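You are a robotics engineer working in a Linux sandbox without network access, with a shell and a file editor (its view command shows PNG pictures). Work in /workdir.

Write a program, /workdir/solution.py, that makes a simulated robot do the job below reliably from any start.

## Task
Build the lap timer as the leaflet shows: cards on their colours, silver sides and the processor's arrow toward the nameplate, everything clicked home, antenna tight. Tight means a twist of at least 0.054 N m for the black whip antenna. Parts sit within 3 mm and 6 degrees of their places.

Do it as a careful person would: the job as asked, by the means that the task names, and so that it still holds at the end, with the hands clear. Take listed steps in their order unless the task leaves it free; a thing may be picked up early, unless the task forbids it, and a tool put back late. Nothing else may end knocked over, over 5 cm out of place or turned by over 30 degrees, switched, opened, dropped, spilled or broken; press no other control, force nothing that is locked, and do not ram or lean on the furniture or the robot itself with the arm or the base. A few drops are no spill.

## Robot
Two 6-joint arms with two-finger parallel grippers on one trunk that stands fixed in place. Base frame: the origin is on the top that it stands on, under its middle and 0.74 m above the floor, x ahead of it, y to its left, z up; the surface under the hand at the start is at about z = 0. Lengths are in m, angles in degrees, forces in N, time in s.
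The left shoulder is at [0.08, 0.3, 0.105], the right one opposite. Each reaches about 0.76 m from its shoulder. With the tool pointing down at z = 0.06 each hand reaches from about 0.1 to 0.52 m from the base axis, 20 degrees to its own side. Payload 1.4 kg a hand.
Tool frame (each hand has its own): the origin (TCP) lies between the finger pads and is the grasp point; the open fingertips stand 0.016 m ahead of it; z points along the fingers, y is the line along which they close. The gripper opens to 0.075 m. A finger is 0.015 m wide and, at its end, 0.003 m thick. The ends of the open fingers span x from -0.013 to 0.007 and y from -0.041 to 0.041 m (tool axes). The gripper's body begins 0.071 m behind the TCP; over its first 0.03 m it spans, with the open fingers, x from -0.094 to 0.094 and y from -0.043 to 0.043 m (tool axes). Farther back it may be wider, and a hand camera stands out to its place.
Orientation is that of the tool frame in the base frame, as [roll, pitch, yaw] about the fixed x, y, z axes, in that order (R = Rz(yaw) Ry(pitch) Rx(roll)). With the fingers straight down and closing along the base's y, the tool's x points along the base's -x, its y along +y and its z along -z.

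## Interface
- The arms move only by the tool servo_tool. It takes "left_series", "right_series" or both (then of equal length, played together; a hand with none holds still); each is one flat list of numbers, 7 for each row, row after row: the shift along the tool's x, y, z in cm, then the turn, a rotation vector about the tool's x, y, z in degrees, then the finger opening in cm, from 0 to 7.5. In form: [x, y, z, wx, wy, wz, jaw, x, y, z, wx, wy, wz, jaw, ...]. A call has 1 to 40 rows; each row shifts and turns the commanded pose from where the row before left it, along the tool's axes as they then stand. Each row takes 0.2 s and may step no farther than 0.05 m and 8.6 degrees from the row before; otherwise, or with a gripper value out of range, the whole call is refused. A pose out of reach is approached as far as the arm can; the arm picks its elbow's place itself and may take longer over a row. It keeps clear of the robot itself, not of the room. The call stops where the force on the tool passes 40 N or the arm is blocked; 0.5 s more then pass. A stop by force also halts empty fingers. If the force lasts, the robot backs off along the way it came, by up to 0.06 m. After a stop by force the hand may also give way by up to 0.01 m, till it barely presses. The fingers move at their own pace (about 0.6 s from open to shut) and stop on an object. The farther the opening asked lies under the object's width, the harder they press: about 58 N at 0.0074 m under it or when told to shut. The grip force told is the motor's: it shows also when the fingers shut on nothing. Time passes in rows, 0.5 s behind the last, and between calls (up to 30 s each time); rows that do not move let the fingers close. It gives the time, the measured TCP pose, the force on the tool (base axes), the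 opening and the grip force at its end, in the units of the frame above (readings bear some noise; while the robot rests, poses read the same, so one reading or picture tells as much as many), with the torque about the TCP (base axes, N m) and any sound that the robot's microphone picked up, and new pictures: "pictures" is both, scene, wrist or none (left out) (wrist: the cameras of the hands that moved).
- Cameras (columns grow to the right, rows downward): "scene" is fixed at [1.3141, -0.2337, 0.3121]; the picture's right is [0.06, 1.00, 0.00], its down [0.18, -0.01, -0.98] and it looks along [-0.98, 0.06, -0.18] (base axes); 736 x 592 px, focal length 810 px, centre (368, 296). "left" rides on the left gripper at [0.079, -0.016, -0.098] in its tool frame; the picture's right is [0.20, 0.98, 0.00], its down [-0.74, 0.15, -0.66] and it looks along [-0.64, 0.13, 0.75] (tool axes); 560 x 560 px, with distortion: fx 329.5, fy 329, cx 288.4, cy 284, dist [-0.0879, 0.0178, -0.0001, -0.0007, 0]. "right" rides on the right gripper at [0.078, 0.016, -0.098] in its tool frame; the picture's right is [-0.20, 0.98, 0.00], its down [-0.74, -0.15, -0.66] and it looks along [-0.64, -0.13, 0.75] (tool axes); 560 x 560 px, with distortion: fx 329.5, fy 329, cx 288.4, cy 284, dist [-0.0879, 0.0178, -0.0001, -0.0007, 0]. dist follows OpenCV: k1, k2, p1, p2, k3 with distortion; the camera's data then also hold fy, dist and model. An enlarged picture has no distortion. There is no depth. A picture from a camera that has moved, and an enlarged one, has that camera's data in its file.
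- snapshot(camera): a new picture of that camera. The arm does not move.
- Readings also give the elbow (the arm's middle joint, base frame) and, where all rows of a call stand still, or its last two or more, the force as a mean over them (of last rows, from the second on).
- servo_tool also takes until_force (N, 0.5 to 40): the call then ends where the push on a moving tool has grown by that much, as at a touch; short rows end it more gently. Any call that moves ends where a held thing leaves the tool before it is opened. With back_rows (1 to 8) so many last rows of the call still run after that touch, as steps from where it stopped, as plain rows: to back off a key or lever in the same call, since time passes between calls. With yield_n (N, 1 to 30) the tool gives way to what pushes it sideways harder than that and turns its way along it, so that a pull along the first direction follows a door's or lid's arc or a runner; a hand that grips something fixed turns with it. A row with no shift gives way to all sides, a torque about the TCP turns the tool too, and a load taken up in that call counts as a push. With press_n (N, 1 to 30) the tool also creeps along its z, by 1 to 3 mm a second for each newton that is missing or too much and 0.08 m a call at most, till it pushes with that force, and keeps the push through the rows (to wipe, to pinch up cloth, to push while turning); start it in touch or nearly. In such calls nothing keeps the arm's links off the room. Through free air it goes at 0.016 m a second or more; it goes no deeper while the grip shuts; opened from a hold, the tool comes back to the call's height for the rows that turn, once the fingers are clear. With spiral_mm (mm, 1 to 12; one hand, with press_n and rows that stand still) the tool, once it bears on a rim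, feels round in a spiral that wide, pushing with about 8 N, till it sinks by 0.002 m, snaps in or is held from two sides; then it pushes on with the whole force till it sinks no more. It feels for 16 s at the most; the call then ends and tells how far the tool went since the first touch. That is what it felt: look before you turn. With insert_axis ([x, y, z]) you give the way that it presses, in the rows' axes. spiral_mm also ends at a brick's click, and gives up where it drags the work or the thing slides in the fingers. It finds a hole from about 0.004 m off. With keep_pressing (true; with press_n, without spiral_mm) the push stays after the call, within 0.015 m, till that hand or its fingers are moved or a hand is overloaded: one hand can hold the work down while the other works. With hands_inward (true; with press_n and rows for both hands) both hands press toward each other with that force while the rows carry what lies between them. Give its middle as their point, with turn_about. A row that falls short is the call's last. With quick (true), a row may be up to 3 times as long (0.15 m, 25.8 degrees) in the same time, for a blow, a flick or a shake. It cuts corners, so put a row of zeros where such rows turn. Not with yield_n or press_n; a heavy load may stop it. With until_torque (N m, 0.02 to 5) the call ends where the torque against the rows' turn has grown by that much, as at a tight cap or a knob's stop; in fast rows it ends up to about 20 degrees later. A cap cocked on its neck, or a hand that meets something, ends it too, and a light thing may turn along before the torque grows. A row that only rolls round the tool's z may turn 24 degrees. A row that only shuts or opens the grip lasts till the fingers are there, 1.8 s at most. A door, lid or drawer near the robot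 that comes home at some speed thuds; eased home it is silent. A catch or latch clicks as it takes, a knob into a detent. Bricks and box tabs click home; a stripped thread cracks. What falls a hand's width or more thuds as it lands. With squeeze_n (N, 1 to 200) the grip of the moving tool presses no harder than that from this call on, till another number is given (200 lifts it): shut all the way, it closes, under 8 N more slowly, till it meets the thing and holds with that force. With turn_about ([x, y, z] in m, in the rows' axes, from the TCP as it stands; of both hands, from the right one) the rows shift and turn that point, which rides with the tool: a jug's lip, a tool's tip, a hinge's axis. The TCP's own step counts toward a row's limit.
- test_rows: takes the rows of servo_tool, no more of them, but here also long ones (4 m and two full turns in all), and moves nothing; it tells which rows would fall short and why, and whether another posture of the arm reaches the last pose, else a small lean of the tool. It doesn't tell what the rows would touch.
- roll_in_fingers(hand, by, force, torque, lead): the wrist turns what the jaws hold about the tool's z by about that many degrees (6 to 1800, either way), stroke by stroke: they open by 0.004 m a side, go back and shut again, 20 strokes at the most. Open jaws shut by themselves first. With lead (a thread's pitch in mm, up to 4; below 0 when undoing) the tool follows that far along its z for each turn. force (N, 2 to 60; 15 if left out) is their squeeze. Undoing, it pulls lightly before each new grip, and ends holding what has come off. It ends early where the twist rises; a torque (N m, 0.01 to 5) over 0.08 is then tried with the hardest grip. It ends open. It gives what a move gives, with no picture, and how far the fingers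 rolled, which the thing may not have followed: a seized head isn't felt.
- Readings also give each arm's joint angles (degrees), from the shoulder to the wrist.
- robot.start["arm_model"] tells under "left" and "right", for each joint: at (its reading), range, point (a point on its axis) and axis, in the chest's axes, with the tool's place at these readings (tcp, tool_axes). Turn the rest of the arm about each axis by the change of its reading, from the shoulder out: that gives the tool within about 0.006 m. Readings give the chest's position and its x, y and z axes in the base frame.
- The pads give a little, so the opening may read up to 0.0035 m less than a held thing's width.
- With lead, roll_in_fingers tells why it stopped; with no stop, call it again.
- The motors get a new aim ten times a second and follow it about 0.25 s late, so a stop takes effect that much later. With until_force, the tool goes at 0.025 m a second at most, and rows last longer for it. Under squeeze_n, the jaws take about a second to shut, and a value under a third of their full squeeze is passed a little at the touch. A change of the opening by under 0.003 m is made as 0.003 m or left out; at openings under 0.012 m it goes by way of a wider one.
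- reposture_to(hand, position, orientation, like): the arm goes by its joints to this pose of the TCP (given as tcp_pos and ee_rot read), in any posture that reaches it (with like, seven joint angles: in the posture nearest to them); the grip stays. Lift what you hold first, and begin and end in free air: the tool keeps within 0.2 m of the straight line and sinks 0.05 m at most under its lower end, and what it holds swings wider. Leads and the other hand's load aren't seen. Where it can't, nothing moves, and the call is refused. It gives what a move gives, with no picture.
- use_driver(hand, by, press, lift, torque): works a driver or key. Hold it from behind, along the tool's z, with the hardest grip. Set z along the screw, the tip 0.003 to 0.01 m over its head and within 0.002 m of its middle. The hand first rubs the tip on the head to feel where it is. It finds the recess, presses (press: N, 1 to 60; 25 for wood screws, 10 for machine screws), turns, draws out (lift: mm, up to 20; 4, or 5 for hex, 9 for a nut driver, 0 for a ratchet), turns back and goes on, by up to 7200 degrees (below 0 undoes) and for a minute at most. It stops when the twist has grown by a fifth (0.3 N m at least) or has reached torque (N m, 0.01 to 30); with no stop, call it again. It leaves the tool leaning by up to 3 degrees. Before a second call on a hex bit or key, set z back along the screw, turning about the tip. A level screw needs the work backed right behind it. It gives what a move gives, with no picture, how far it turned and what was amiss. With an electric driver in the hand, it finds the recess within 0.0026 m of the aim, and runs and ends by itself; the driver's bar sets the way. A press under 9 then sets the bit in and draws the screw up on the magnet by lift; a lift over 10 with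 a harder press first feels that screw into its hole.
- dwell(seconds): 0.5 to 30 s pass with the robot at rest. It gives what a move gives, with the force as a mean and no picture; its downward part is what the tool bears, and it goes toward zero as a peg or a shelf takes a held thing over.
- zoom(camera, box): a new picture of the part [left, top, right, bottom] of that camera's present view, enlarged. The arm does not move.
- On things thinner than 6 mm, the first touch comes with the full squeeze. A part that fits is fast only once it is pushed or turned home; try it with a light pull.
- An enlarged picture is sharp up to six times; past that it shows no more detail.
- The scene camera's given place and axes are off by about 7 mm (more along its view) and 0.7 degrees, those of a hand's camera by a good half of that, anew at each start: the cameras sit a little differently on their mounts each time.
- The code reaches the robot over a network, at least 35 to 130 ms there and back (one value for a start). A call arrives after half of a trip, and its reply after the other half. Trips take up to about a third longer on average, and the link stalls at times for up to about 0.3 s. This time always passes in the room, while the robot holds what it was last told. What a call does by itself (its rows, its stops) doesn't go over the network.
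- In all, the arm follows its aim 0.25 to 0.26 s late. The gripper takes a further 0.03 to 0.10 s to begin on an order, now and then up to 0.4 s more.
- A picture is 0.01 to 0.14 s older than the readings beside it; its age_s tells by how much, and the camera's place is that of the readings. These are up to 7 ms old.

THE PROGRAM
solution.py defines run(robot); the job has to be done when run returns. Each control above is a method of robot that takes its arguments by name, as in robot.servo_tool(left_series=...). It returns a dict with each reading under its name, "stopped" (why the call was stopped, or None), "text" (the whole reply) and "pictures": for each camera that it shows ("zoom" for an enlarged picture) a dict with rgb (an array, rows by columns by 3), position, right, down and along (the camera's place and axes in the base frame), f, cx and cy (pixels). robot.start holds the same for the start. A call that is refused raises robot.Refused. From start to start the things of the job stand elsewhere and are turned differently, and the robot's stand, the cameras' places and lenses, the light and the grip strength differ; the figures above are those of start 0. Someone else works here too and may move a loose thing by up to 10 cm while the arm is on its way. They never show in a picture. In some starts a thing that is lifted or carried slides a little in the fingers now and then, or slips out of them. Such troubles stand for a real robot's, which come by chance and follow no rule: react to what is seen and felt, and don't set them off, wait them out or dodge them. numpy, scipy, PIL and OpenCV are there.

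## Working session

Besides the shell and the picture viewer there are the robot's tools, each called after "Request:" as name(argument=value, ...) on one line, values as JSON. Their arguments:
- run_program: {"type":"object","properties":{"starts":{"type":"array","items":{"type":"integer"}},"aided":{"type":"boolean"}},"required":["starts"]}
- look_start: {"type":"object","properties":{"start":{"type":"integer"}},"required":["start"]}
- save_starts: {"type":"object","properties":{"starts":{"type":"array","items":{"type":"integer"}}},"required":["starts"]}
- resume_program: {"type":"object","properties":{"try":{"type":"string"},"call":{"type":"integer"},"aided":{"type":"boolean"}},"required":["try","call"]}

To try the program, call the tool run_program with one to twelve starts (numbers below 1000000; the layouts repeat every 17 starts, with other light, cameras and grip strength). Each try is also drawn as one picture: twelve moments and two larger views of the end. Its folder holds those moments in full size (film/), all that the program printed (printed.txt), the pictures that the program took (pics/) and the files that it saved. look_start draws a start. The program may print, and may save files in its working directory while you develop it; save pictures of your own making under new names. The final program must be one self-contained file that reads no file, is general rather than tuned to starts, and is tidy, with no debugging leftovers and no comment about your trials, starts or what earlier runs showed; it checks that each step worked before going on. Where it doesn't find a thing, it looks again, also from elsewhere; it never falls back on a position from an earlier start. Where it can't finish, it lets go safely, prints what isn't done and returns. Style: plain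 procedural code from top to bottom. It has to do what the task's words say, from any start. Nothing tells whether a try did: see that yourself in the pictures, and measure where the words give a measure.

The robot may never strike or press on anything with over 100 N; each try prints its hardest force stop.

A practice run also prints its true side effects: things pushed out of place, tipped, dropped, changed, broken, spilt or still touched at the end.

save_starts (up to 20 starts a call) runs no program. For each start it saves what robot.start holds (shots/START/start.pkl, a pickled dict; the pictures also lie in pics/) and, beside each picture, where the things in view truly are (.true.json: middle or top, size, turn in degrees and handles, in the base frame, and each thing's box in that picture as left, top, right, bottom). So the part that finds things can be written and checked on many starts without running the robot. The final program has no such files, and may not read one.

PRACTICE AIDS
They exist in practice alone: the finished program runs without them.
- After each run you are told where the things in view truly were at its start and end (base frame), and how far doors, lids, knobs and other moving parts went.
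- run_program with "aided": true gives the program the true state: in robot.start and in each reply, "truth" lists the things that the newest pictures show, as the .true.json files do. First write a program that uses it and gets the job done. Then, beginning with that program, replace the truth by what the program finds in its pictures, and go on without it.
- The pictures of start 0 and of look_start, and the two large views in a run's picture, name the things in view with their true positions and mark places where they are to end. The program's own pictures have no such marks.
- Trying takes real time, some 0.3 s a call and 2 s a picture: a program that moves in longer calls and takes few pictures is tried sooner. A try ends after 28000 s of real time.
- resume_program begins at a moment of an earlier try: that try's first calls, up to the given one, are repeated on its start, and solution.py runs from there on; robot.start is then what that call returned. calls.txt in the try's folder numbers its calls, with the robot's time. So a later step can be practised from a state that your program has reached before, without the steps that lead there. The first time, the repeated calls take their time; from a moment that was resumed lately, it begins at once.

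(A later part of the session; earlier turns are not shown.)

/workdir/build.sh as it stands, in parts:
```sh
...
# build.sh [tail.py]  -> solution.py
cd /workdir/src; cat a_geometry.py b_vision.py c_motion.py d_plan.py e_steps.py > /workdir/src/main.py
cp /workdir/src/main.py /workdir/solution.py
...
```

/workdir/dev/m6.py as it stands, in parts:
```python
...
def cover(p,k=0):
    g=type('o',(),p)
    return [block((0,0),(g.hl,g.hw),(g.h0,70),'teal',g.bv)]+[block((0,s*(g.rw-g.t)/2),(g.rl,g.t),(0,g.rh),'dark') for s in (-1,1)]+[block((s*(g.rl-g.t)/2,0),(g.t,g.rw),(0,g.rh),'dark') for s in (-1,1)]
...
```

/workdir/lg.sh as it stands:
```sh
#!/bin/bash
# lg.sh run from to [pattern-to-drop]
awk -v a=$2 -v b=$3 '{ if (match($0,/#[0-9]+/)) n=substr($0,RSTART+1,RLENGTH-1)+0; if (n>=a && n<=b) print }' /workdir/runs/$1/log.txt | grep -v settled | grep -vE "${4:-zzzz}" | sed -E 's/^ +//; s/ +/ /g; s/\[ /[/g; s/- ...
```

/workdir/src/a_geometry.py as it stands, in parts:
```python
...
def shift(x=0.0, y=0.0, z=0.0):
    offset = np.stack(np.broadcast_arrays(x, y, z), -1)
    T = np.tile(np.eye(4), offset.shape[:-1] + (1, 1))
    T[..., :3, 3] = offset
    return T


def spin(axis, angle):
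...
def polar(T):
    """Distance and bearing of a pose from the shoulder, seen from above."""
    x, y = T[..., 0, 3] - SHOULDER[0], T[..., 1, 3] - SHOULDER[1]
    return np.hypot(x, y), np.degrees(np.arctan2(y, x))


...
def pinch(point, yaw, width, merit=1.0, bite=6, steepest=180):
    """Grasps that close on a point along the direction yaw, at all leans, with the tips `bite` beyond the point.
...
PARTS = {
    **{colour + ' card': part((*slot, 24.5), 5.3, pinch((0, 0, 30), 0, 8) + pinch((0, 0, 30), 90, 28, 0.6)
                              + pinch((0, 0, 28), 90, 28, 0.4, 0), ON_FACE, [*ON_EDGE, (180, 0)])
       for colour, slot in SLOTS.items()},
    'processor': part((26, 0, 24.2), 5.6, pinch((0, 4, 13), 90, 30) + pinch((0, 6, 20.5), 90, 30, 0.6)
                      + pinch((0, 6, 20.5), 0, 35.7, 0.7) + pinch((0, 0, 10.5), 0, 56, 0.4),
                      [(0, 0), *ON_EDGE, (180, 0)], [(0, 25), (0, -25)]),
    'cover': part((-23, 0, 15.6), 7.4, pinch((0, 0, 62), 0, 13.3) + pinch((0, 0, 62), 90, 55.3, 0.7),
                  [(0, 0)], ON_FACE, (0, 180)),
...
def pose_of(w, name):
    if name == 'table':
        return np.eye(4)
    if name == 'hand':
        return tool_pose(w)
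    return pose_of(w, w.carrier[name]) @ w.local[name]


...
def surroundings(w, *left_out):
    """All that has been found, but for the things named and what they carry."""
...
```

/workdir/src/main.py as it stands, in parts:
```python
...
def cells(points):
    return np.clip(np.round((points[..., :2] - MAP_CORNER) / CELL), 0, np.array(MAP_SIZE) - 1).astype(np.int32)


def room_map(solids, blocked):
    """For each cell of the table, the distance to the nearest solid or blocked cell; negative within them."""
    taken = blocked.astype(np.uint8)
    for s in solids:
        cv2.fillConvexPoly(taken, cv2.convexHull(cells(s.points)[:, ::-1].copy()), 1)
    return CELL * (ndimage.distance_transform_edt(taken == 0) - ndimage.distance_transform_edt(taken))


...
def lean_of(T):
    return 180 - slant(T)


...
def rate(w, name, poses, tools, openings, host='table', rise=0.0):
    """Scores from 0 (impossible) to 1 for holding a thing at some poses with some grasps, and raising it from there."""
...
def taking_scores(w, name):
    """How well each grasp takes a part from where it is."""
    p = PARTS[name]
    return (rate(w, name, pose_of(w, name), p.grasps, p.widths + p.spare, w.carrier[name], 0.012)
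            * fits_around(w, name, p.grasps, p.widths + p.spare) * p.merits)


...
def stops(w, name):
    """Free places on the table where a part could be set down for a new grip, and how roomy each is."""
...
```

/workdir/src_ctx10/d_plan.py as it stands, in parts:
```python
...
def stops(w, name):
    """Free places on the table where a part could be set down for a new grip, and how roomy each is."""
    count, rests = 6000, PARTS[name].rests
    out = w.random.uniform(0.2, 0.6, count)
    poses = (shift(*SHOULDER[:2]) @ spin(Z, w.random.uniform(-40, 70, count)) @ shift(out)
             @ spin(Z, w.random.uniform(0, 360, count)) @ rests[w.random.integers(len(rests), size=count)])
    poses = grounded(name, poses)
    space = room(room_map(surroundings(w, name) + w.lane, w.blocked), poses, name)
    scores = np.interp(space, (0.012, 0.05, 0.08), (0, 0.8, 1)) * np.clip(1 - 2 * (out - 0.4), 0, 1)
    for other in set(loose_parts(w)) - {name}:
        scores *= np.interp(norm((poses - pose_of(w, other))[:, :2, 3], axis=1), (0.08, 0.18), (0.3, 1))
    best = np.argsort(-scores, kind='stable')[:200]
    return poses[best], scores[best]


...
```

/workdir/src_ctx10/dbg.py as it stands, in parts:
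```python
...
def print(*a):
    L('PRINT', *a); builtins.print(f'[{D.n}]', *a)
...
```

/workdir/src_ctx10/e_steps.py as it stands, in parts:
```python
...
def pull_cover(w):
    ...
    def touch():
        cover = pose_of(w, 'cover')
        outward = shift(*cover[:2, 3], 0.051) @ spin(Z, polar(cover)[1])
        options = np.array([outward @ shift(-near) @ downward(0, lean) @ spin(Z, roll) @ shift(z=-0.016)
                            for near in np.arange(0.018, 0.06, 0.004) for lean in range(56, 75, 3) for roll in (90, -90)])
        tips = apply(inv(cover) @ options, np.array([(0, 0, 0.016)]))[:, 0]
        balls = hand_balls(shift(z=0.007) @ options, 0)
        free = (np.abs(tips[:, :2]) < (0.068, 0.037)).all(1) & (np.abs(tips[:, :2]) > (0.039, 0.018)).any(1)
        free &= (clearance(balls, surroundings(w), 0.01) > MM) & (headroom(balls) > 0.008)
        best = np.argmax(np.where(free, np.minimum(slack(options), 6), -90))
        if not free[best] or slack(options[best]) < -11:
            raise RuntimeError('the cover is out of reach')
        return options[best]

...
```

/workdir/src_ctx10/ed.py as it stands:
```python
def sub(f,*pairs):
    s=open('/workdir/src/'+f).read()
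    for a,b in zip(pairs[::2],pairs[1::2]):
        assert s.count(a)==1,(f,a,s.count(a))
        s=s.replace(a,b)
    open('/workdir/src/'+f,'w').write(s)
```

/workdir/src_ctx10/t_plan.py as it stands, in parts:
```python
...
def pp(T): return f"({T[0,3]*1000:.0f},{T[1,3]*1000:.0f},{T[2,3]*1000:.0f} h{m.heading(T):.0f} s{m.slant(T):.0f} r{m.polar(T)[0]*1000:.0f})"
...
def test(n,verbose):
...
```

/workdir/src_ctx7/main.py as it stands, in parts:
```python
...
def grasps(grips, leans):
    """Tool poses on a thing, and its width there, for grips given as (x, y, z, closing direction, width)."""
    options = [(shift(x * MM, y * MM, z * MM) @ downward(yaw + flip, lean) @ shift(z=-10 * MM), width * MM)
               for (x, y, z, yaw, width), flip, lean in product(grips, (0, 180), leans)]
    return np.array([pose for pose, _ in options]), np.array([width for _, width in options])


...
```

```bash
cd /workdir/src; PYTHONPATH=. python3 - <<'E'
from ed import sub
sub('e_steps.py', "outward = shift(*cover[:2, 3], 0.051) @ spin(Z, polar(cover)[1])", "outward = shift(*(cover @ shift(z=0.051))[:3, 3]) @ spin(Z, polar(cover)[1])")
sub('a_geometry.py', "pinch((0, 0, 62), 90, 55.3, 0.7)", "pinch((0, 0, 62), 90, 55.3, 0.55)")
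E
cd ..; ./lg.sh 036_start90 443 476 'look base d1' | cut -c1-175; ./lg.sh 036_start94 198 210 'look base d1' | cut -c1-175;  ./lg.sh 036_start73 112 130 'look base d1' | cut -c1-175
```

```text
#443 t531 5r [2.9 -2.2 25.8 -0.5 1.5 0.2] j0 -> (392,-208,126 h-129 s176) g8.6 F[0.3 -0.9 0.1] Mz-0.02 sl11 
#444 look antenna d2 dr0.15 q 0.73 0.73 0.72 0.67 OK [0 0 0 0 0 0] | inbase est [80.6 24 109.2] true [80.3 24.8 112 ] yaw 0.3/91.0 tilt 0.1/1
#445 t533 4r [0 1.2 19.2 -0.1 0.1 0.3] j0 -> (392,-208,107 h-129 s177) g8.6 F[4.4 2.7 1.2] Mz-0.07 sl15 
#446 look antenna d2 dr0.15 q 0.68 0.71 0.74 0.56 OK [0 0 0 0 0 0] | inbase est [79.8 23.1 89.4] true [78.9 24.8 91 ] yaw 0.2/91.0 tilt 0.2/1
#447 t535 2r [-1.3 1.3 4.3 0.2 -0.2 0.3] j0 -> (392,-207,103 h-129 s176) g8.3 F[0.3 0 0.1] Mz0.06 sl16 
#448 look antenna d2 dr0.15 q 0.70 0.71 0.66 0.49 OK [0 0 0 0 0 0] | inbase est [80.7 22.9 85.7] true [79.6 24.1 88 ] yaw -0.1/90.0 tilt 0.1/1
#449 t536 2r [-0.4 1.3 1.6 0 0 -0.1] j0 -> (392,-206,100 h-129 s177) g8.3 F[0.4 -0.4 1.5] Mz0.02 sl16 
#450 look antenna d2 dr0.15 q 0.69 0.69 0.73 0.55 OK [0 0 0 0 0 0] | inbase est [80.5 23.3 83.3] true [79.6 24.1 86 ] yaw -0.3/90.0 tilt 0.1/1
#451 t538 2r [-0.7 0.9 0.3 0.1 -0.1 -0.3] j0 -> (392,-205,100 h-129 s177) g8.3 F[-0.8 -0.8 0.7] Mz0.05 sl16 
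#452 look antenna d2 dr0.15 q 0.67 0.71 0.71 0.44 OK [0 0 0 0 0 0] | inbase est [80.8 24.1 83.3] true [80.3 24.8 86 ] yaw -0.3/90.0 tilt 0.1/1
#453 t540 5r [0 0.7 11.8 0.1 -0.1 -0.3] j0 -> (390,-205,94 h-129 s176) g8.3 F[2.8 0.3 5.6] Mz-0.05 sl19 
#454 t542 3r [-0.2 -0.4 -5.8 0 0 0 ] j0 -> (390,-206,94 h-129 s176) g8.3 F[-1.8 -0.8 -0.6] Mz-0.03 sl18 
#455 look antenna d2 dr0.15 q 0.64 0.67 0.70 0.50 OK [0 0 0 0 0 0] | inbase est [80.4 24.7 77.9] true [79 26.2 80 ] yaw -0.1/90.0 tilt 0.3/1
#456 t544 4r [-0.5 -0.3 6.5 -0.2 0.3 -0.1] j0 -> (391,-206,94 h-129 s176) g8.3 F[1.5 -0.2 5.1] Mz-0.03 sl19 
#457 t546 8r [0 0 0 0 0 0] j0 -> (391,-206,94 h-129 s176) g8.3 F[-1.7 -2.3 2.7] Mz0.02 sl19 
#458 t547 3r [-0.2 -0.4 -5.9 0 0 0 ] j0 -> (392,-205,94 h-128 s176) g8.3 F[-7.2 -2.8 -2.8] Mz0.02 sl18 
#459 look antenna d2 dr0.15 q 0.71 0.71 0.65 0.52 OK [0 0 0 0 0 0] | inbase est [82.1 24 77.5] true [81.1 25.5 80 ] yaw 0.4/91.0 tilt 0.4/1
PRINT antenna: the antenna has not gone in
>back_off 
#460 t549 5r [-0.5 -1.3 -19.9 0 0 0 ] j0 -> (392,-205,111 h-128 s176) g8.3 F[-3.4 -0.8 -0.7] Mz0.00 sl14 
>move_part ('antenna', True) @460
>plan_move antenna 
grasp [-2 -0.7 68.2] lean 0 z[0 0 -10] w10 -> base (81,24,20 h0 s0)
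>put antenna 
>travel (377,-211,145 h-132 s180) 
#461 t550 3r [-0.2 -3.1 -34.6 -0.2 -0.2 0.4] j0 -> (393,-204,147 h-129 s176) g8.3 F[5.9 2.1 1.1] Mz-0.04 sl6 
#462 t552 2r [1.7 -0.7 0.7 0 0 0.2] j0 -> (392,-206,145 h-129 s177) g8.3 F[2.7 1.1 2.1] Mz0.04 sl6 
#463 look base d5 dr0.39 q 0.80 OK [-0.5 -1.3 1.2 0.2 0 0 ] | err [-8.7 -0.4 -0.1] yaw 2.1 tilt 0.0/0
#464 look antenna d2 dr0.15 q 0.60 0.60 0.75 0.46 OK [0 0 0 0 0 0] | inbase est [81.9 25.5 126.7] true [81.8 26.2 130 ] yaw -0.1/90.0 tilt 0.3/1
#465 t554 4r [1.5 -0.4 19.1 0.1 -0.3 -0.1] j0 -> (392,-208,125 h-129 s177) g8.3 F[2.3 -0.1 0.8] Mz-0.04 sl11 
#466 look antenna d2 dr0.15 q 0.71 0.71 0.71 0.58 OK [0 0 0 0 0 0] | inbase est [80.5 24.1 107.4] true [80.3 24.8 110 ] yaw -0.2/90.0 tilt 0.3/1
#467 t556 4r [-0.2 0.9 17.3 0.1 -0.3 -0.2] j0 -> (393,-208,107 h-129 s177) g8.3 F[1.6 1 1.3] Mz-0.03 sl15 
#468 look antenna d2 dr0.15 q 0.70 0.68 0.68 0.52 OK [0 0 0 0 0 0] | inbase est [81 22.6 90.1] true [80.3 23.4 93 ] yaw -0.1/90.0 tilt 0.4/1
#469 t557 2r [-0.1 2 5 0.4 0.1 -0.1] j0 -> (392,-208,102 h-129 s176) g8.3 F[2.6 -0.3 0.8] Mz-0.03 sl16 
#470 look antenna d2 dr0.15 q 0.67 0.67 0.69 0.55 OK [0 0 0 0 0 0] | inbase est [79.6 22.4 84.8] true [78.9 23.4 87 ] yaw -0.0/90.0 tilt 0.1/1
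#471 t559 2r [-1.6 1.8 0.7 0.1 -0.1 0 ] j0 -> (391,-205,102 h-129 s176) g8.3 F[2.7 0.3 0.7] Mz0.02 sl16 
#472 look antenna d2 dr0.15 q 0.68 0.72 0.73 0.44 OK [0 0 0 0 0 0] | inbase est [80.8 24.8 84.7] true [79.7 25.5 87 ] yaw 0.2/90.0 tilt 0.1/1
#473 t560 2r [-0.2 -0.6 1.7 0 -0.1 0.2] j0 -> (392,-205,100 h-129 s176) g8.3 F[6.9 2.5 2 ] Mz-0.02 sl17 
#474 look antenna d2 dr0.15 q 0.68 0.69 0.71 0.52 OK [0 0 0 0 0 0] | inbase est [81.8 24.5 82.7] true [81.1 25.5 85 ] yaw -0.0/90.0 tilt 0.3/1
#475 t562 2r [0.6 -0.4 -0.2 -0.2 0.3 0 ] j0 -> (391,-206,100 h-129 s176) g8.3 F[-2 -0.5 -2.2] Mz0.05 sl17 
#476 look antenna d2 dr0.15 q 0.67 0.67 0.68 0.51 OK [0 0 0 0 0 0] | inbase est [81 24.9 82.8] true [80.4 26.2 85 ] yaw 0.0/90.0 tilt 0.1/1
#198 look yellow card d2 dr0.15 q 0.80 0.80 0.70 0.62 OK [0 0 0 0 0 0] | inbase est [-24.6 -20.7 50.1] true [-24.6 -21.4 50 ] yaw 0.1/0.0 tilt 0.2/0
#199 t228 2r [-0.5 1.7 -0.6 0.1 -0.2 0.1] j0 -> (430,-293,70 h-92 s178) g6.8 F[1.9 0.4 0.1] Mz0.01 sl18 
#200 look yellow card d2 dr0.15 q 0.80 0.79 0.66 0.64 OK [0 0 0 0 0 0] | inbase est [-24.5 -20.6 50.3] true [-24.6 -20.4 51 ] yaw 0.1/0.0 tilt 0.2/0
#201 t230 2r [-0.4 1.6 -0.4 0.1 -0.2 0.1] j0 -> (428,-292,70 h-92 s178) g6.8 F[2 0.5 -1.1] Mz0.04 sl18 
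#202 look yellow card d2 dr0.15 q 0.59 0.59 0.46 0.46 0.59 0.50 0.44 0.25 0.31 0.24 0.24 OK [0 0 0 0 0 0] | inbase est [-23.6 -17.8 50.9] true [-23.7 -18.4 51 ] yaw 0.1/0.0 ti
#203 t232 2r [0.4 -1.2 0.1 0.1 0.1 0.1] j0 -> (428,-292,71 h-92 s178) g6.8 F[6.5 0.8 1.1] Mz0.06 sl18 
#204 look yellow card d2 dr0.15 q 0.58 0.58 0.50 0.47 OK [0 0 0 0 0 0] | inbase est [-23.6 -17.8 50.9] true [-23.7 -18.4 51 ] yaw 0.1/0.0 tilt 0.1/0
#205 t234 2r [0.4 -1.2 0.1 0 0.1 0.1] j0 -> (428,-292,71 h-92 s178) g6.8 F[-0.8 0.1 0.2] Mz0.03 sl18 
#206 look yellow card d2 dr0.15 q 0.79 0.79 0.68 0.64 OK [0 0 0 0 0 0] | inbase est [-23.9 -18.6 51.3] true [-23.7 -18.4 52 ] yaw 0.1/0.0 tilt 0.1/0
#207 t236 4r [0.2 -0.6 7.5 -0.1 0 0.1] j0 -> (431,-292,68 h-92 s179) g6.8 F[1 0.5 0.4] Mz0.03 sl19 
#208 look yellow card d2 dr0.15 q 0.56 0.55 0.49 0.40 0.55 0.40 0.41 0.30 0.27 0.28 0.20 OK [0 0 0 0 0 0] | inbase est [-23.3 -22 48.8] true [-22.6 -22.4 49 ] yaw -0.1/0.0 til
PRINT yellow card: the yellow card has missed the mouth of its socket
>back_off 
#209 t238 5r [-0.4 0.3 -20 0 0 0 ] j0 -> (430,-292,81 h-92 s178) g6.8 F[5.1 0.9 0.1] Mz0.03 sl16 
>move_part ('yellow card', True) @209
>plan_move yellow card 
grasp [-0.4 0 38.9] lean 0 z[0 0 -10] w8 -> base (-24,-19,24 h0 s0)
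>put yellow card 
>travel (426,-291,120 h-91 s180) 
#210 t240 3r [0.1 3.7 -37.6 -0.3 0 -0.2] j0 -> (427,-293,118 h-92 s178) g6.8 F[0.8 -0.7 -2.2] Mz0.00 sl7 
#112 t118 2r [-0.2 0.7 0.8 -0.2 0.3 -0.1] j0 -> (279,-312,74 h-144 s170) g6.9 F[-3.2 -0.2 -0.5] Mz0.07 sl32 
#113 look red card d2 dr0.15 q 0.57 0.57 0.51 0.50 OK [0 0 0 0 0 0] | inbase est [-71.6 18.8 49.6] true [-71.7 18.6 50 ] yaw 0.1/0.0 tilt 0.1/0
#114 t119 2r [-1.7 0.1 -0.9 0.1 -0.2 0.1] j0 -> (279,-312,74 h-144 s170) g6.9 F[-1.1 -0.7 -1 ] Mz0.02 sl32 
#115 look red card d2 dr0.15 q 0.57 0.58 0.52 0.59 OK [0 0 0 0 0 0] | inbase est [-71.6 19.1 49.5] true [-71.2 19.4 50 ] yaw 0.1/0.0 tilt 0.2/0
#116 t120 2r [-1.7 -0.2 -1 0.1 -0.2 0.1] j0 -> (280,-311,74 h-144 s170) g6.9 F[-1.3 -0.9 -1.6] Mz0.04 sl32 
#117 look red card d2 dr0.15 q 0.57 0.57 0.52 0.49 OK [0 0 0 0 0 0] | inbase est [-69.9 19.2 49.7] true [-69.8 19.8 50 ] yaw 0.2/0.0 tilt 0.3/0
#118 t122 3r [1.1 0.3 5.8 0.2 -0.3 0.1] j0 -> (283,-310,72 h-145 s169) g6.9 F[1 -0.2 2.5] Mz0.02 sl34 
#119 look red card d2 dr0.15 q 0.63 0.63 0.56 0.50 OK [0 0 0 0 0 0] | inbase est [-67.4 17.7 47.9] true [-67.2 18.2 48 ] yaw -0.2/-1.0 tilt 0.6/1
>press_home red card 
#120 t124 8r [0 0 0 0 0 0] j0 {'press_n': 4} -> (283,-310,72 h-145 s169) g6.9 F[0.8 0.3 6.3] Mz-0.02 sl34 
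#121 t126 8r [0 0 0 0 0 0] j0 {'press_n': 10} -> (283,-311,72 h-145 s169) g6.9 F[1.4 0.4 12 ] Mz0.00 sl34 
#122 t129 8r [0 0 0 0 0 0] j0 {'press_n': 16} -> (282,-311,71 h-145 s168) g6.9 F[-1.1 0.1 17.4] Mz-0.03 sl34 
#123 t131 8r [0 0 0 0 0 0] j0 {'press_n': 22} -> (282,-311,71 h-145 s168) g6.9 F[-2.6 0.1 24 ] Mz0.00 sl35 
#124 t133 8r [0 0 0 0 0 0] j0 {'press_n': 26} -> (281,-311,68 h-145 s168) g6.9 F[-5.6 0.4 25.9] Mz0.06 sl35 
#125 t135 8r [0 0 0 0 0 0] j0 {'press_n': 29} -> (279,-311,66 h-145 s168) g6.9 F[-5.4 -1.9 29.6] Mz0.14 sl36 
#126 t137 8r [0 0 0 0 0 0] j0 {'press_n': 30} -> (279,-311,66 h-145 s168) g6.9 F[-8.1 -1.3 30.8] Mz0.07 sl36 
#127 t140 8r [0 0 0 0 0 0] j0 {'press_n': 30} -> (279,-311,66 h-145 s168) g6.9 F[-7.6 -0.4 30.2] Mz0.07 sl36 
#128 t142 8r [0 0 0 0 0 0] j0 {'press_n': 1} -> (282,-310,71 h-145 s168) g6.9 F[-4.6 -0.3 8.4] Mz0.03 sl35 
PRINT red card: the red card has not clicked
>back_off 
#129 t143 5r [-3.7 -1.9 -19.6 0 0 0 ] j0 -> (283,-310,80 h-145 s169) g6.9 F[-0.2 -0.8 -1.5] Mz0.02 sl32 
>move_part ('red card', True) @129
>plan_move red card 
grasp [-1.7 0.1 38.1] lean 8 z[1.4 0 -9.9] w8 -> base (-70,19,24 h0 s0)
>put red card 
>travel (276,-308,120 h-145 s172) 
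#130 t144 3r [-5.1 -2.4 -43.2 -0.3 0.5 -0.2] j0 -> (279,-311,123 h-145 s170) g6.9 F[-1.1 -0.6 -3.7] Mz0.04 sl21 
```

```bash
cd /workdir; ./lg.sh 036_start92 344 372 'look base d1' | cut -c1-175; grep -l 'lost their hold' runs/0[23]*/printed.txt | while read f; do echo $f $(grep 'lost their' $f); done; ls -d runs/0[23]* | wc -l
```

```text
#344 look processor d2 dr0.15 q 0.77 OK [0.1 -0.4 -0.8 0.1 0 0 ] | inbase est [26 -0.1 33.6] true [26 0.1 34 ] yaw 0.0/0.0 tilt 0.1/0
PRINT The processor is home.
>move_part ('cover', True) @344
>plan_move cover 
grasp [1.3 0 71.9] lean 8 z[-1.3 0 -9.9] w13 -> base (-23,0,16 h0 s0)
>grip cover 
>travel (273,-275,117 h-89 s172) 
#345 t434 2r [-9.5 1.7 -34.4 -0.1 -6 -0.3] j29 -> (421,-284,104 h180 s163) g29.2 F[-3.1 -0.1 -2.3] Mz0.06 sl31 
#346 t437 14r [87.3 104.4 -68.3 -11.8 -0.6 -88.9] j29 -> (260,-267,141 h-89 s165) g29.2 F[4.1 -1.4 4 ] Mz0.08 sl14 
#347 t438 2r [2.9 -0.2 20.9 -6.3 1.2 0.7] j29 -> (262,-266,120 h-89 s169) g29.2 F[-0.4 -0.8 0.4] Mz-0.02 sl15 
#348 t439 2r [-0.4 -1 -0.3 -0.2 0.1 0.5] j29 -> (263,-265,119 h-90 s169) g29.2 F[-1.1 -0.5 -0.8] Mz0.01 sl14 
#349 look cover d5 dr1.00 q 0.84 OK [-4.5 -6.6 -2.5 0 -0.3 0.6] | err [12.8 -5.2 0 ] yaw 178.4 tilt 0.0/0
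#350 t441 4r [-1.4 8.9 25.2 0.1 0.4 -0.4] j29 -> (256,-260,96 h-90 s169) g29.2 F[1.7 0 0.3] Mz0.01 sl20 
#351 look cover d1 dr0.71 q 0.82 OK [-1.5 0 0.2 0.2 0.1 0.2] | err [12.8 -5.2 0 ] yaw 178.5 tilt 0.0/0
>close_in cover 
#352 t443 4r [0 2.4 23.1 0.4 0.3 -0.7] j29 -> (255,-254,74 h-88 s169) g29.2 F[0.9 -0.6 1.1] Mz0.03 sl25 
#353 look cover d1 dr0.54 q 0.78 OK [-1 0 0.3 -0.1 0 0 ] | err [12.8 -5.1 0 ] yaw 178.5 tilt 0.0/0
#354 t444 1r [0 0 0 0 0 0] j0 -> (255,-253,74 h-88 s169) g13.3 F[0.8 -1.2 0.7] Mz0.00 sl25 
>lift cover 
#355 t446 5r [-2.9 -0.6 -15.7 0 0 0 ] j0 -> (253,-254,86 h-88 s169) g13.3 F[0.3 0.2 -3.2] Mz0.01 sl22 
#356 t447 3r [-2.7 -0.5 -14.7 0 0 0 ] j0 -> (254,-254,102 h-89 s169) g0.0 F[0.3 0.9 -2.2] Mz0.01 sl19 stopped in row 3 (right hand): the held thing left the tool; the commande
PRINT cover: the fingers have lost their hold
>back_off 
>let_go 
#357 t448 1r [0 0 0 0 0 0] j14 -> (254,-254,102 h-88 s169) g13.9 F[-0.2 -0.2 0 ] Mz0.00 sl19 
#358 t449 4r [-1.2 -0.8 -18 0 0 0 ] j14 -> (255,-256,119 h-89 s169) g13.9 F[-0.6 1.1 -0.8] Mz-0.02 sl15 
#359 t450 3r [-3 -1.1 -23.8 0 0 0 ] j14 -> (254,-258,143 h-89 s169) g13.9 F[-0.2 0.3 -2 ] Mz-0.02 sl10 
>search @359
>travel (210,-245,160 h-160 s177) 
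#360 t454 13r [6.9 58.4 -40.7 4.9 3.9 72.2] j0 -> (202,-239,182 h-161 s174) g0.0 F[1.6 0.5 -0.2] Mz0.05 sl1 
#361 t454 2r [1.3 0.1 -0.9 0.1 -0.1 0.3] j0 -> (202,-240,182 h-161 s174) g0.0 F[0.3 0.2 -0.3] Mz0.01 sl1 
#362 look parts stand d4 dr1.00 q 0.15 0.92 OK [-4.4 -11.2 -16.6 0.3 0.4 2.8] | err [11.6 8.9 0 ] yaw -0.9 tilt 0.0/0
#363 look card stand d4 dr0.15 q 0.65 0.68 OK [2.5 7.5 -0.8 0 0.1 0.4] | err [7.7 10 -0.7] yaw -1.5 tilt 0.0/0
#364 look base d4 dr0.15 q 0.23 0.24 0.36 0.35 0.37 0.34 0.37 FAIL [0 0 0 0 0 0] | err [8.2 -12.9 -0.1] yaw -2.0 tilt 0.0/0
#366 find cover q 0.80 0.26 0.44 0.46 FOUND (261,-250,0 h90 s0) | err [6.7 11.9 0 ] yaw -1.5 tilt 0.0/0
>move_part ('cover', True) @366
>plan_move cover 
grasp [1.3 0 71.9] lean 8 z[-1.3 0 -9.9] w13 -> base (-23,0,16 h0 s0)
>grip cover 
>travel (261,-243,117 h90 s172) 
#367 t462 16r [-39.2 32.4 44.5 3.1 -6 109 ] j29 -> (248,-248,146 h89 s172) g29.1 F[1.9 0.7 1.7] Mz0.07 sl9 
#368 t463 2r [1.7 3 21.8 6 -1 -0.6] j29 -> (253,-247,126 h90 s176) g29.1 F[-0.4 -1.3 0.4] Mz0.04 sl10 
#369 t464 2r [-0.1 0.4 0.9 0.4 0 -0.1] j29 -> (253,-247,123 h90 s176) g29.1 F[-0.4 0.1 -0.3] Mz0.02 sl10 
#370 look cover d5 dr1.00 q 0.86 OK [-4 -1.4 -4.9 -0.7 -0.2 -0.2] | err [6.8 10.2 0 ] yaw -1.7 tilt 0.0/0
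#371 t466 4r [-5.7 0.8 26.9 -1.5 0.3 0.1] j29 -> (255,-255,98 h89 s176) g29.1 F[1.1 2.2 1 ] Mz-0.02 sl17 
#372 look cover d1 dr0.74 q 0.85 OK [-1.2 -1.3 0.8 -0.1 0.1 -0.1] | err [6.9 10.2 0 ] yaw -1.8 tilt 0.0/0
>close_in cover 
runs/025_start4/printed.txt [356] cover: the fingers have lost their hold
runs/027_start10/printed.txt [165] red card: the fingers have lost their hold
runs/029_start35/printed.txt [348] cover: the fingers have lost their hold
runs/032_start53/printed.txt [73] red card: the fingers have lost their hold
runs/035_start115/printed.txt [88] red card: the fingers have lost their hold
runs/035_start70/printed.txt [67] red card: the fingers have lost their hold
runs/035_start71/printed.txt [401] antenna: the fingers have lost their hold
runs/035_start98/printed.txt [321] cover: the fingers have lost their hold
runs/036_start92/printed.txt [356] cover: the fingers have lost their hold
99
```

```bash
cd /workdir; for r in 025_start4:356 027_start10:165 029_start35:348 035_start98:321; do echo == $r; n=${r#*:}; ./lg.sh ${r%:*} $((n-3)) $n | cut -c1-150; done; grep -h 'held thing left' runs/0*/log.txt runs/0*/printed.txt | wc -l
```

```text
== 025_start4:356
#353 t415 3r [-13.5 0.1 -6.5 0 0 0 ] j0 -> (715,-138,75 h-135 s116) g55.5 F[-1.6 -0.3 -1.1] Mz0.08 sl11 
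#354 look cover d2 dr0.31 q 0.67 0.66 OK [0.1 0.6 -0.4 0.2 0.1 0.2] | inbase est [-370.5 -124.5 48 ] true [-370.8 -133.6 47 ] yaw -53.2/128.0 tilt 2.6
>plan_move cover 
grasp [-0.7 9.1 66.4] lean 68 z[0 -9.2 -3.8] w55 -> table (527,-139,0 h76 s0)
>put cover 
>travel (518,-138,96 h166 s112) 
#355 t417 4r [-61.8 -0.4 -28.6 1.7 -4.5 -3.6] j0 -> (716,-139,138 h-127 s112) g55.2 F[-0.5 -0.5 -1.6] Mz0.04 sl11 
#356 t420 20r [60.6 23.9 -149.8 53.9 -2.7 31.1] j0 -> (641,-116,156 h-165 s114) g0.0 F[1.7 0.7 0.9] Mz0.00 sl54 stopped in row 11 (right hand): the he
PRINT cover: the fingers have lost their hold
>back_off 
>search @356
>travel (386,-148,300 h-155 s135) 
== 027_start10:165
#162 t170 1r [0 0 0 0 0 0] j0 -> (441,46,40 h-79 s151) g29.4 F[-4.1 -2.8 3.7] Mz-0.10 sl24 
#163 t172 4r [-3.2 20.3 2 -0.1 0 -0.3] j0 -> (439,45,40 h-79 s149) g29.7 F[6 -0.1 5.8] Mz0.03 sl32 
#164 t173 6r [-6.9 14.3 3.8 5.1 1.8 12.9] j0 -> (429,50,40 h-91 s152) g29.7 F[5 -1 6.1] Mz0.29 sl39 
#165 t176 7r [-6.2 1.1 4.3 6.2 0 15.6] j0 -> (424,65,41 h-109 s151) g0.0 F[0.2 0.2 -0.6] Mz0.00 sl43 stopped in row 7 (right hand): the held thing lef
PRINT red card: the fingers have lost their hold
>back_off 
>let_go 
== 029_start35:348
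#345 look cover d1 dr0.33 q 0.77 OK [-0.2 0.1 -0.1 0 0 0 ] | err [0.8 5.6 0 ] yaw 179.7 tilt 0.0/0
#346 t397 1r [0 0 0 0 0 0] j0 -> (493,-105,69 h143 s159) g13.5 F[3.1 1.1 1.3] Mz-0.04 sl14 
>lift cover 
#347 t399 6r [-5.6 -0.4 -15 0 0 0 ] j0 -> (491,-106,81 h143 s160) g13.5 F[-6.6 -3.7 -3.4] Mz-0.02 sl10 
#348 t400 3r [-5.2 -0.5 -14.1 0 0 0 ] j0 -> (492,-105,101 h143 s159) g0.0 F[2.5 1.3 -0.2] Mz0.01 sl6 stopped in row 3 (right hand): the held thing lef
PRINT cover: the fingers have lost their hold
>back_off 
>let_go 
== 035_start98:321
#318 t378 5r [-12.9 -0.3 -9.4 0 0 0 ] j0 -> (647,-131,76 h166 s128) g55.4 F[-13.2 -5.9 -3.5] Mz0.00 sl26 
#319 t380 3r [-11.8 -0.6 -9.2 0 0 0 ] j0 -> (644,-131,87 h167 s129) g55.4 F[-1.9 -1.7 -2.2] Mz0.00 sl24 
#320 look cover d2 dr0.29 q 0.75 0.75 0.75 0.68 OK [-0.2 1.6 -0.6 0 0 -0.1] | inbase est [-333.3 134.7 48.7] true [-329.6 129.5 48 ] yaw -128.0/-127.0
>plan_move cover 
grasp [0.3 6.1 68.8] lean 53 z[0 -8 -6] w55 -> table (565,-219,0 h54 s0)
>put cover 
>travel (560,-215,99 h144 s127) 
#321 t382 4r [-48.2 -2.4 -37.6 -2.2 -4.6 3.1] j0 -> (647,-131,156 h160 s123) g0.0 F[-0.5 0.1 0.1] Mz-0.01 sl23 stopped in row 4 (right hand): the held
PRINT cover: the fingers have lost their hold
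>back_off 
>search @321
>travel (386,-148,300 h-155 s135) 
9
```

```bash
cd /workdir; ./build.sh dbg.py; cd src; (OMP_NUM_THREADS=1 timeout 500 python3 t_plan.py q 0 1 2 3 4 5 6 7 > /tmp/m1.txt 2>&1 &  OMP_NUM_THREADS=1 timeout 500 python3 t_plan.py q 8 9 10 11 12 13 15 16 > /tmp/m2.txt 2>&1; wait); cut -c1-220 /tmp/m1.txt /tmp/m2.txt
```

```text
1708 /workdir/solution.py
0 left [] 6s calls 249 rows 1331 pics 93 slack (3.8, 'grip base')
    slide 16 (485,-108,0 h91 s0 r466)->(345,-308,0 h31 s0 r285) goal (345,-308,0 h31 s0 r285); put yellow card lean-15/15 w8 base; put cover lean-45/45 w13 table(508,-113,0 h171 s0 r485); put cover lean-15/15 w13 base
1 left [] 4s calls 258 rows 1590 pics 102 slack (3.1, 'grip processor')
    slide 10 (567,-139,0 h69 s0 r532)->(407,-299,0 h84 s0 r347) goal (407,-299,0 h84 s0 r347); put processor lean-23/23 w36 base; pull (767,-158,0 h-23 s0 r721); pull (726,-167,0 h-23 s0 r679); pull (684,-175,0 h-23 s0 r
2 left [] 4s calls 264 rows 1622 pics 99 slack (3.6, 'grip base')
    slide 20 (556,-188,0 h-95 s0 r508)->(396,-208,0 h100 s0 r348) goal (396,-208,0 h100 s0 r348); pull (732,-14,0 h-179 s0 r730); pull (694,-31,0 h-179 s0 r688); put cover lean-60/60 w13 table(559,-118,0 h-89 s0 r532); p
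3 left [] 26s calls 221 rows 1271 pics 87 slack (6.0, 'put antenna')
    slide 4 (277,-200,0 h-179 s0 r239)->(317,-180,0 h166 s0 r284) goal (317,-180,0 h166 s0 r284); put log stick lean-22/22 w9 base; put antenna lean-52/52 w10 base
4 left [] 8s calls 270 rows 1403 pics 103 slack (3.7, 'put antenna')
    slide 22 (552,-232,0 h-110 s0 r497)->(552,-272,0 h-5 s0 r493) goal (332,-332,0 h10 s0 r274); slide 13 (552,-272,0 h-5 s0 r493)->(332,-332,0 h10 s0 r274) goal (332,-332,0 h10 s0 r274); put processor lean-15/15 w30 bas
5 left [] 11s calls 255 rows 1357 pics 96 slack (3.5, 'put antenna')
    slide 17 (475,-76,0 h76 s0 r472)->(335,-296,0 h16 s0 r275) goal (335,-296,0 h16 s0 r275); put yellow card lean-7/7 w28 base; pull (701,-62,0 h-135 s0 r684); put cover lean-60/60 w13 table(495,-65,0 h174 s0 r494); put
6 left [] 5s calls 261 rows 1528 pics 102 slack (3.5, 'grip base')
    slide 11 (451,-111,0 h-47 s0 r434)->(371,-251,0 h-92 s0 r315) goal (371,-251,0 h-92 s0 r315); put processor lean-22/22 w36 base; pull (722,36,0 h175 s0 r742); pull (684,17,0 h175 s0 r700); pull (647,-2,0 h175 s0 r658
7 left [] 5s calls 256 rows 1432 pics 93 slack (4.5, 'put antenna')
    put cover lean-15/15 w13 table(206,100,0 h-79 s0 r425); slide 22 (745,-85,0 h45 s0 r718)->(365,-325,0 h45 s0 r306) goal (365,-325,0 h45 s0 r306); put processor lean-15/15 w30 base
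8 left [] 17s calls 274 rows 1450 pics 99 slack (4.1, 'put antenna')
    put processor lean0/0 w30 table(258,115,0 h82 s0 r460); !!red card: no way to move the cover; !!red card: no way to move the cover; put cover lean-30/30 w55 table(258,226,0 h151 s0 r562); slide 22 (494,46,0 h-5 s0 r5
9 left [] 7s calls 265 rows 1627 pics 102 slack (4.1, 'grip cover')
    slide 18 (506,-45,0 h180 s0 r514)->(406,-265,0 h90 s0 r348) goal (406,-265,0 h90 s0 r348); put processor lean-15/15 w36 base; pull (730,1,0 h-99 s0 r734); pull (691,-16,0 h-99 s0 r692); pull (653,-34,0 h-99 s0 r650);
10 left [] 13s calls 283 rows 1413 pics 99 slack (3.1, 'put antenna')
    put processor lean-8/8 w30 table(251,-36,0 h-81 s0 r326); slide 35 (467,31,0 h10 s0 r525)->(367,-249,0 h10 s0 r311) goal (327,-249,0 h40 s0 r272); put processor lean-15/15 w30 base; put cover lean-60/60 w55 table(542
11 left [] 2s calls 204 rows 1089 pics 83 slack (6.5, 'put antenna')
    put log stick lean-23/23 w9 base; put antenna lean-45/45 w10 base
12 left [] 4s calls 255 rows 1600 pics 99 slack (3.4, 'grip antenna')
    slide 10 (539,-25,0 h88 s0 r552)->(379,-205,0 h88 s0 r333) goal (379,-205,0 h88 s0 r333); put processor lean-15/15 w30 base; pull (719,-110,0 h63 s0 r686); pull (678,-121,0 h63 s0 r644); put cover lean-60/60 w55 tabl
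13 left [] 6s calls 273 rows 1359 pics 97 slack (3.2, 'put antenna')
    slide 29 (457,16,0 h-174 s0 r507)->(457,-4,0 h51 s0 r495) goal (237,-104,0 h6 s0 r264); slide 18 (457,-4,0 h51 s0 r495)->(237,-104,0 h6 s0 r264) goal (237,-104,0 h6 s0 r264); put processor lean-15/15 w30 base; put co
15 left [] 5s calls 270 rows 1471 pics 105 slack (4.6, 'put antenna')
    slide 9 (499,-143,0 h45 s0 r466)->(359,-303,0 h45 s0 r299) goal (359,-303,0 h45 s0 r299); put processor lean-45/45 w36 table(455,-124,0 h40 s0 r433); pull (700,-66,0 h164 s0 r681); pull (660,-81,0 h164 s0 r639); put 
16 left [] 5s calls 255 rows 1426 pics 99 slack (3.5, 'put antenna')
    slide 12 (518,-217,0 h7 s0 r465)->(338,-297,0 h37 s0 r278) goal (338,-297,0 h37 s0 r278); pull (723,-82,0 h-104 s0 r698); pull (683,-95,0 h-104 s0 r656); put cover lean-60/60 w55 table(509,-99,0 h-7 s0 r493); put cov
```

```bash
cd /workdir/src; cat t_plan.py; grep '^8 ' -A1 /tmp/m2.txt | cut -c1-900; for r in ../runs/*_start8 ../runs/*_start25 ../runs/*_start42 ../runs/*_start59 ../runs/*_start76 ../runs/*_start93; do echo $r; [ -f $r/printed.txt ] && grep -v 'is home' $r/printed.txt | head -5; done 2>/dev/null | tail -20
```

```text
"""kinematic mock: whole flow with perfect sight. usage: t_plan.py v|q layout..."""
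import pickle,sys,time,json,glob,numpy as np,traceback
import main as m
from types import SimpleNamespace as NS
from scipy.spatial.transform import Rotation
np.set_printoptions(precision=1,suppress=True,linewidth=200)
NAMES={'base':'timer base','card stand':'receiver stand','parts stand':'small parts stand','leaflet':'leaflet','processor':'purple processor board','cover':'clear cover'}
def pp(T): return f"({T[0,3]*1000:.0f},{T[1,3]*1000:.0f},{T[2,3]*1000:.0f} h{m.heading(T):.0f} s{m.slant(T):.0f} r{m.polar(T)[0]*1000:.0f})"
O={k:getattr(m,k) for k in dir(m) if callable(getattr(m,k))}
import os
DROP=int(os.environ.get('DROP',0)); SEED=DROP
def world(n):
    w,t=pickle.load(open(f'/workdir/pics/w{n}.pkl','rb'))
    w.error=w.usual_error=np.eye(4); w.lost=set(); w.reading=m.read_pose(w.reply); w.clicked=False; w.ease=0.55; w.troubles=0; w.fast=set()
    for k,v in NAMES.items():
        old=w.local.get(k); pts=m.corners(m.SHAPES[k]); c=(pts.min(0)+pts.max(0))/2
        T=m.spin(2,t[v]['yaw'])
        if t[v]['tilt']>2 and old is not None and n!=5: T=m.frame((0,0,0),old[:3,:3])
        T=m.shift(*t[v]['centre'][:2]-m.apply(T,c[None])[0,:2],-m.apply(T,pts)[:,2].min())@T
        w.carrier[k]='table'; w.local[k]=T
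    return w
def test(n,verbose):
    w=world(n); S=NS(cmd=m.read_pose(w.reply),width=0,strokes=0,calls=0,rows=0,pics=0,worst=(1,''),ctx='',minslack=(99,''))
    class Refused(Exception): pass
    def servo_tool(right_series,**o):
        rows=np.array(right_series).reshape(-1,7); S.calls+=1; S.rows+=len(rows)
        for r in rows:
            assert np.linalg.norm(r[:3])<=5 and np.linalg.norm(r[3:6])<=(24 if abs(r[3])+abs(r[4])+np.linalg.norm(r[:3])<1e-3 else 8.6),r
            S.cmd=S.cmd@m.untwist(r[:6]*(.01,.01,.01,1,1,1))
            sl=m.slack(S.cmd)
            if sl<S.minslack[0]: S.minslack=(round(float(sl),1),S.ctx)
        T=m.tool_at(np.clip(m.joints(S.cmd),m.LOWEST,m.HIGHEST)); S.cmd=T
        S.strokes+='until_torque' in o
        return {**w.reply,'right_tcp_pos':T[:3,3],'right_ee_rot':Rotation.from_matrix(T[:3,:3]).as_euler('xyz',degrees=True),'right_finger_gap':max(rows[-1,6]/100,S.width if rows[-1,6]==0 else 0),
           'heard':'snap' if o.get('press_n',0)>9 else '','stopped':'torque' if 'until_torque' in o and S.strokes>3 else None}
    w.robot=NS(servo_tool=servo_tool,Refused=Refused)
    def look(w,name,doubt=0,focus=None):
        S.pics+=1
        if name=='antenna' and w.carrier[name]=='base': w.local[name]=m.PARTS[name].seats[0]
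        return True
    m.search=lambda w:w.lost.clear(); m.look=look; m.picture=lambda *a:None; m.measure=lambda *a:True
    def close_in(w,name,grasp,width,focus=None): S.width=width; return O['close_in'](w,name,grasp,width,focus)
    def let_go(w): S.width=0; return O['let_go'](w)
    m.close_in=close_in; m.let_go=let_go
    ev=[]
    def E(s):
        ev.append(s)
        if verbose: print('   ',s)
    def put(w,name,host,seat):
        S.ctx='put '+name; g=np.linalg.inv(w.local[name])
        E(f"put {name} lean{np.degrees(np.arcsin(g[2,0])):.0f}/{m.lean_of(g):.0f} w{w.width*1000:.0f} {host}"+(pp(seat) if host=='table' else '')); return O['put'](w,name,host,seat)
    def grip(w,name,grasp,*a):
        S.ctx='grip '+name
        if verbose: E(f"grip {name} {grasp[:3,3]*1000} lean{m.lean_of(m.pose_of(w,name)@grasp):.0f} at {pp(m.pose_of(w,name))}")
        return O['grip'](w,name,grasp,*a)
    def slide_base(w,path):
        O['slide_base'](w,path); E(f"slide {len(path)} {pp(path[0])}->{pp(m.pose_of(w,'base'))} goal {pp(path[-1])}")
    def pull_cover(w):
        S.ctx='pull'; O['pull_cover'](w); E('pull '+pp(m.pose_of(w,'cover')))
    m.put=put; m.grip=grip; m.slide_base=slide_base; m.pull_cover=pull_cover; m.print=lambda *a:E('!!'+' '.join(map(str,a)))
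    t0=time.time(); rem=list(m.PARTS)
    try:
        rng=np.random.default_rng(n+100*SEED); left=[]
        while rem:
            name=rem[0]
            if DROP and name!='red card':
                p=m.PARTS[name]; src=m.pose_of(w,name)[:2,3]; dst=m.pose_of(w,'base')[:2,3]
                rm=m.room_map(m.surroundings(w,name),w.blocked)
                while True:
                    xy=src+(dst-src)*rng.uniform()+rng.normal(size=2)*0.04
                    k=rng.integers(len(p.lies)) if name in ('processor','cover') or rng.uniform()<0.15 else rng.integers(len(p.rests))
                    T=m.grounded(name,m.shift(*xy)@m.spin(2,rng.uniform(0,360))@p.lies[k])
                    if m.room(rm,T,name)>0.006 and m.polar(T)[0]<0.6: break
                m.assign(w,name,'table',T); E(f'\n   DROP {name} {pp(T)} lie{k}')
            if not m.install(w,rem):
                left.append(name); w.carrier[name],w.local[name]='base',m.PARTS[name].seats[0]; w.width=S.width=0; w.lost=set()
            rem.pop(0)
        rem=left
        m.withdraw(w)
    except Exception: traceback.print_exc()
    print(n,'left',rem,'%.0fs'%(time.time()-t0),'calls',S.calls,'rows',S.rows,'pics',S.pics,'slack',S.minslack)
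    if not verbose: print('    '+'; '.join(e for e in ev if not (e.startswith('put') and e.endswith('base') and int(e.split('/')[1].split()[0])<=8 and (' w8 ' in e or 'card' not in e))))
if __name__=='__main__':
    for i in map(int,sys.argv[2:]): test(i,sys.argv[1]=='v')
8 left [] 17s calls 274 rows 1450 pics 99 slack (4.1, 'put antenna')
    put processor lean0/0 w30 table(258,115,0 h82 s0 r460); !!red card: no way to move the cover; !!red card: no way to move the cover; put cover lean-30/30 w55 table(258,226,0 h151 s0 r562); slide 22 (494,46,0 h-5 s0 r555)->(354,-294,0 h40 s0 r294) goal (354,-294,0 h40 s0 r294); put yellow card lean-7/7 w28 base; put processor lean-15/15 w30 base; put cover lean-30/30 w55 base
../runs/027_start8
[108] red card: the base is not where it was
[144] red card: cannot centre the fingers on the base
[224] red card: cannot line the red card up
[656] The lap timer is built.
calls 656 cpu 101
../runs/020_start25
handeye 0.6687116564417178 [ 3.3613496  -0.18179082 -2.60776389] [ 0.12409265  0.02337044 -0.09103562]
../runs/*_start42
../runs/032_start59
[535] The lap timer is built.
calls 535 cpu 76
../runs/034_start76
[557] The lap timer is built.
calls 557 cpu 80
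../runs/035_start93
[565] The lap timer is built.
calls 565 cpu 79
```

```bash
cd /workdir/src; cat > /tmp/t8.py <<'E'
import sys; sys.path.insert(0,'/workdir/src')
import t_plan as t, main as m, numpy as np, cv2
pm=m.plan_move
def plan_move(w,name,to_base):
    try: return pm(w,name,to_base)
    except RuntimeError:
        p=m.PARTS[name]; tk=m.taking_scores(w,name); print(name,t.pp(m.pose_of(w,name)),'taking',[(int(i),round(float(tk[i]),2),int(m.lean_of(p.grasps[i])),int(p.widths[i]*1000)) for i in np.flatnonzero(tk>0)])
        poses,space=m.stops(w,name); print('space',space[[0,20,50,100,199]]*100); 
        at=m.rate(w,name,poses[:,None],p.grasps,p.widths+p.spare,rise=0.012); print((at*space[:,None]*(tk>0)).max(), (at.max(1)>0).sum())
        rm=m.room_map(m.surroundings(w,name)+w.lane,w.blocked); im=np.dstack([np.clip(rm*2500,0,255)]*3).astype(np.uint8); im[w.blocked>0]=(255,0,0)
        for T,s in zip(poses,space):
            if s>0: i,j=m.cells(T[:3,3]); im[i,j]=(0,0,255)
        i,j=m.cells(m.pose_of(w,name)[:3,3]); cv2.circle(im,(int(j),int(i)),3,(0,255,0))
        cv2.imwrite('/workdir/pics/m.png',cv2.resize(im[::-1,::-1],None,fx=3,fy=3,interpolation=cv2.INTER_NEAREST)); raise
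m.plan_move=plan_move
t.test(8,False)
E
OMP_NUM_THREADS=1 python3 /tmp/t8.py | cut -c1-400
```

```text
cover (534,-133,31 h83 s0 r503) taking [(28, 0.29, 30, 13), (29, 0.75, 37, 13), (30, 0.7, 45, 13), (31, 0.65, 52, 13), (32, 0.6, 60, 13), (33, 0.55, 67, 13), (34, 0.5, 74, 13), (69, 0.8, 30, 13), (70, 0.85, 22, 13), (71, 0.25, 14, 13), (174, 0.47, 22, 55), (175, 0.44, 30, 55), (176, 0.41, 37, 55), (177, 0.39, 45, 55), (178, 0.36, 52, 55), (179, 0.33, 60, 55), (180, 0.3, 67, 55), (181, 0.23, 74, 55
space [2.3 0.  0.  0.  0. ]
0.012244783429797698 199
8 left [] 18s calls 274 rows 1454 pics 99 slack (4.1, 'put antenna')
    put processor lean0/0 w30 table(258,115,0 h82 s0 r460); !!red card: no way to move the cover; put cover lean-30/30 w55 table(258,226,0 h151 s0 r562); slide 22 (494,46,0 h-5 s0 r555)->(354,-294,0 h40 s0 r294) goal (354,-294,0 h40 s0 r294); put yellow card lean-8/8 w28 base; put processor lean-15/15 w30 base; put cover lean-30/30 w55 base
```

View /workdir/pics/m.png

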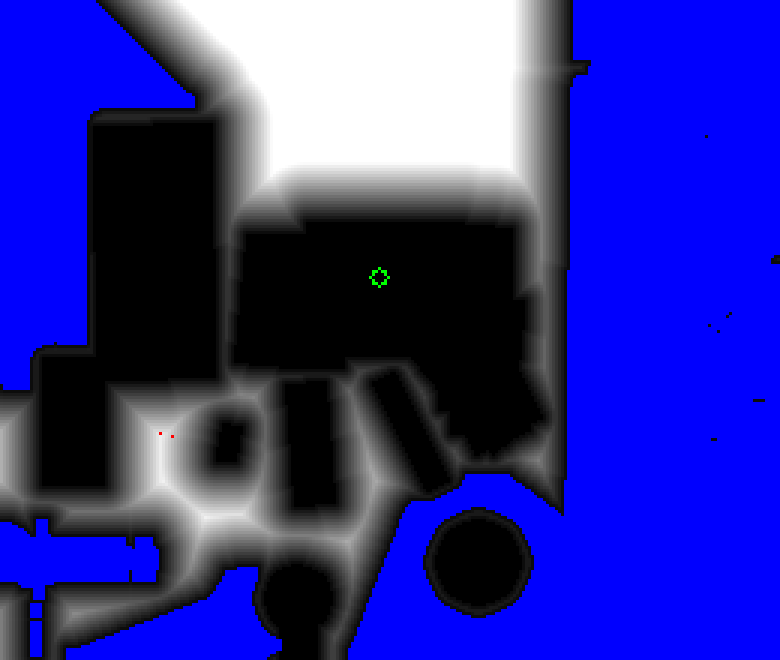

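```bash
cd /workdir/src; PYTHONPATH=. python3 - <<'E'
from ed import sub
sub('d_plan.py', "out = w.random.uniform(0.2, 0.6, count)", "out = w.random.uniform(0.2, 0.68 if w.lane else 0.6, count)")
E
cd ..; ./build.sh dbg.py; cd src; OMP_NUM_THREADS=1 timeout 500 python3 t_plan.py q 7 8 10 | cut -c1-700
```

```text
1708 /workdir/solution.py
7 left [] 5s calls 256 rows 1447 pics 93 slack (1.5, 'put cover')
    put cover lean-7/7 w13 table(222,142,0 h-79 s0 r471); slide 22 (745,-85,0 h45 s0 r718)->(365,-325,0 h45 s0 r306) goal (365,-325,0 h45 s0 r306); put cover lean-15/15 w13 base
8 left [] 20s calls 289 rows 1536 pics 105 slack (4.1, 'put antenna')
    put processor lean0/0 w30 table(250,107,0 h-86 s0 r450); put cover lean-30/30 w55 table(256,203,0 h165 s0 r540); slide 22 (494,46,0 h-5 s0 r555)->(354,-294,0 h40 s0 r294) goal (354,-294,0 h40 s0 r294); put yellow card lean-8/8 w28 base; put processor lean-15/15 w36 table(456,-72,0 h165 s0 r457); put cover lean-30/30 w55 base
10 left [] 13s calls 283 rows 1411 pics 99 slack (3.1, 'put antenna')
    put processor lean-8/8 w30 table(195,-73,0 h-63 s0 r264); slide 35 (467,31,0 h10 s0 r525)->(367,-249,0 h10 s0 r311) goal (327,-249,0 h40 s0 r272); put processor lean-15/15 w30 base; put cover lean-60/60 w55 table(542,-76,0 h-60 s0 r531); put cover lean-23/23 w55 base
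```

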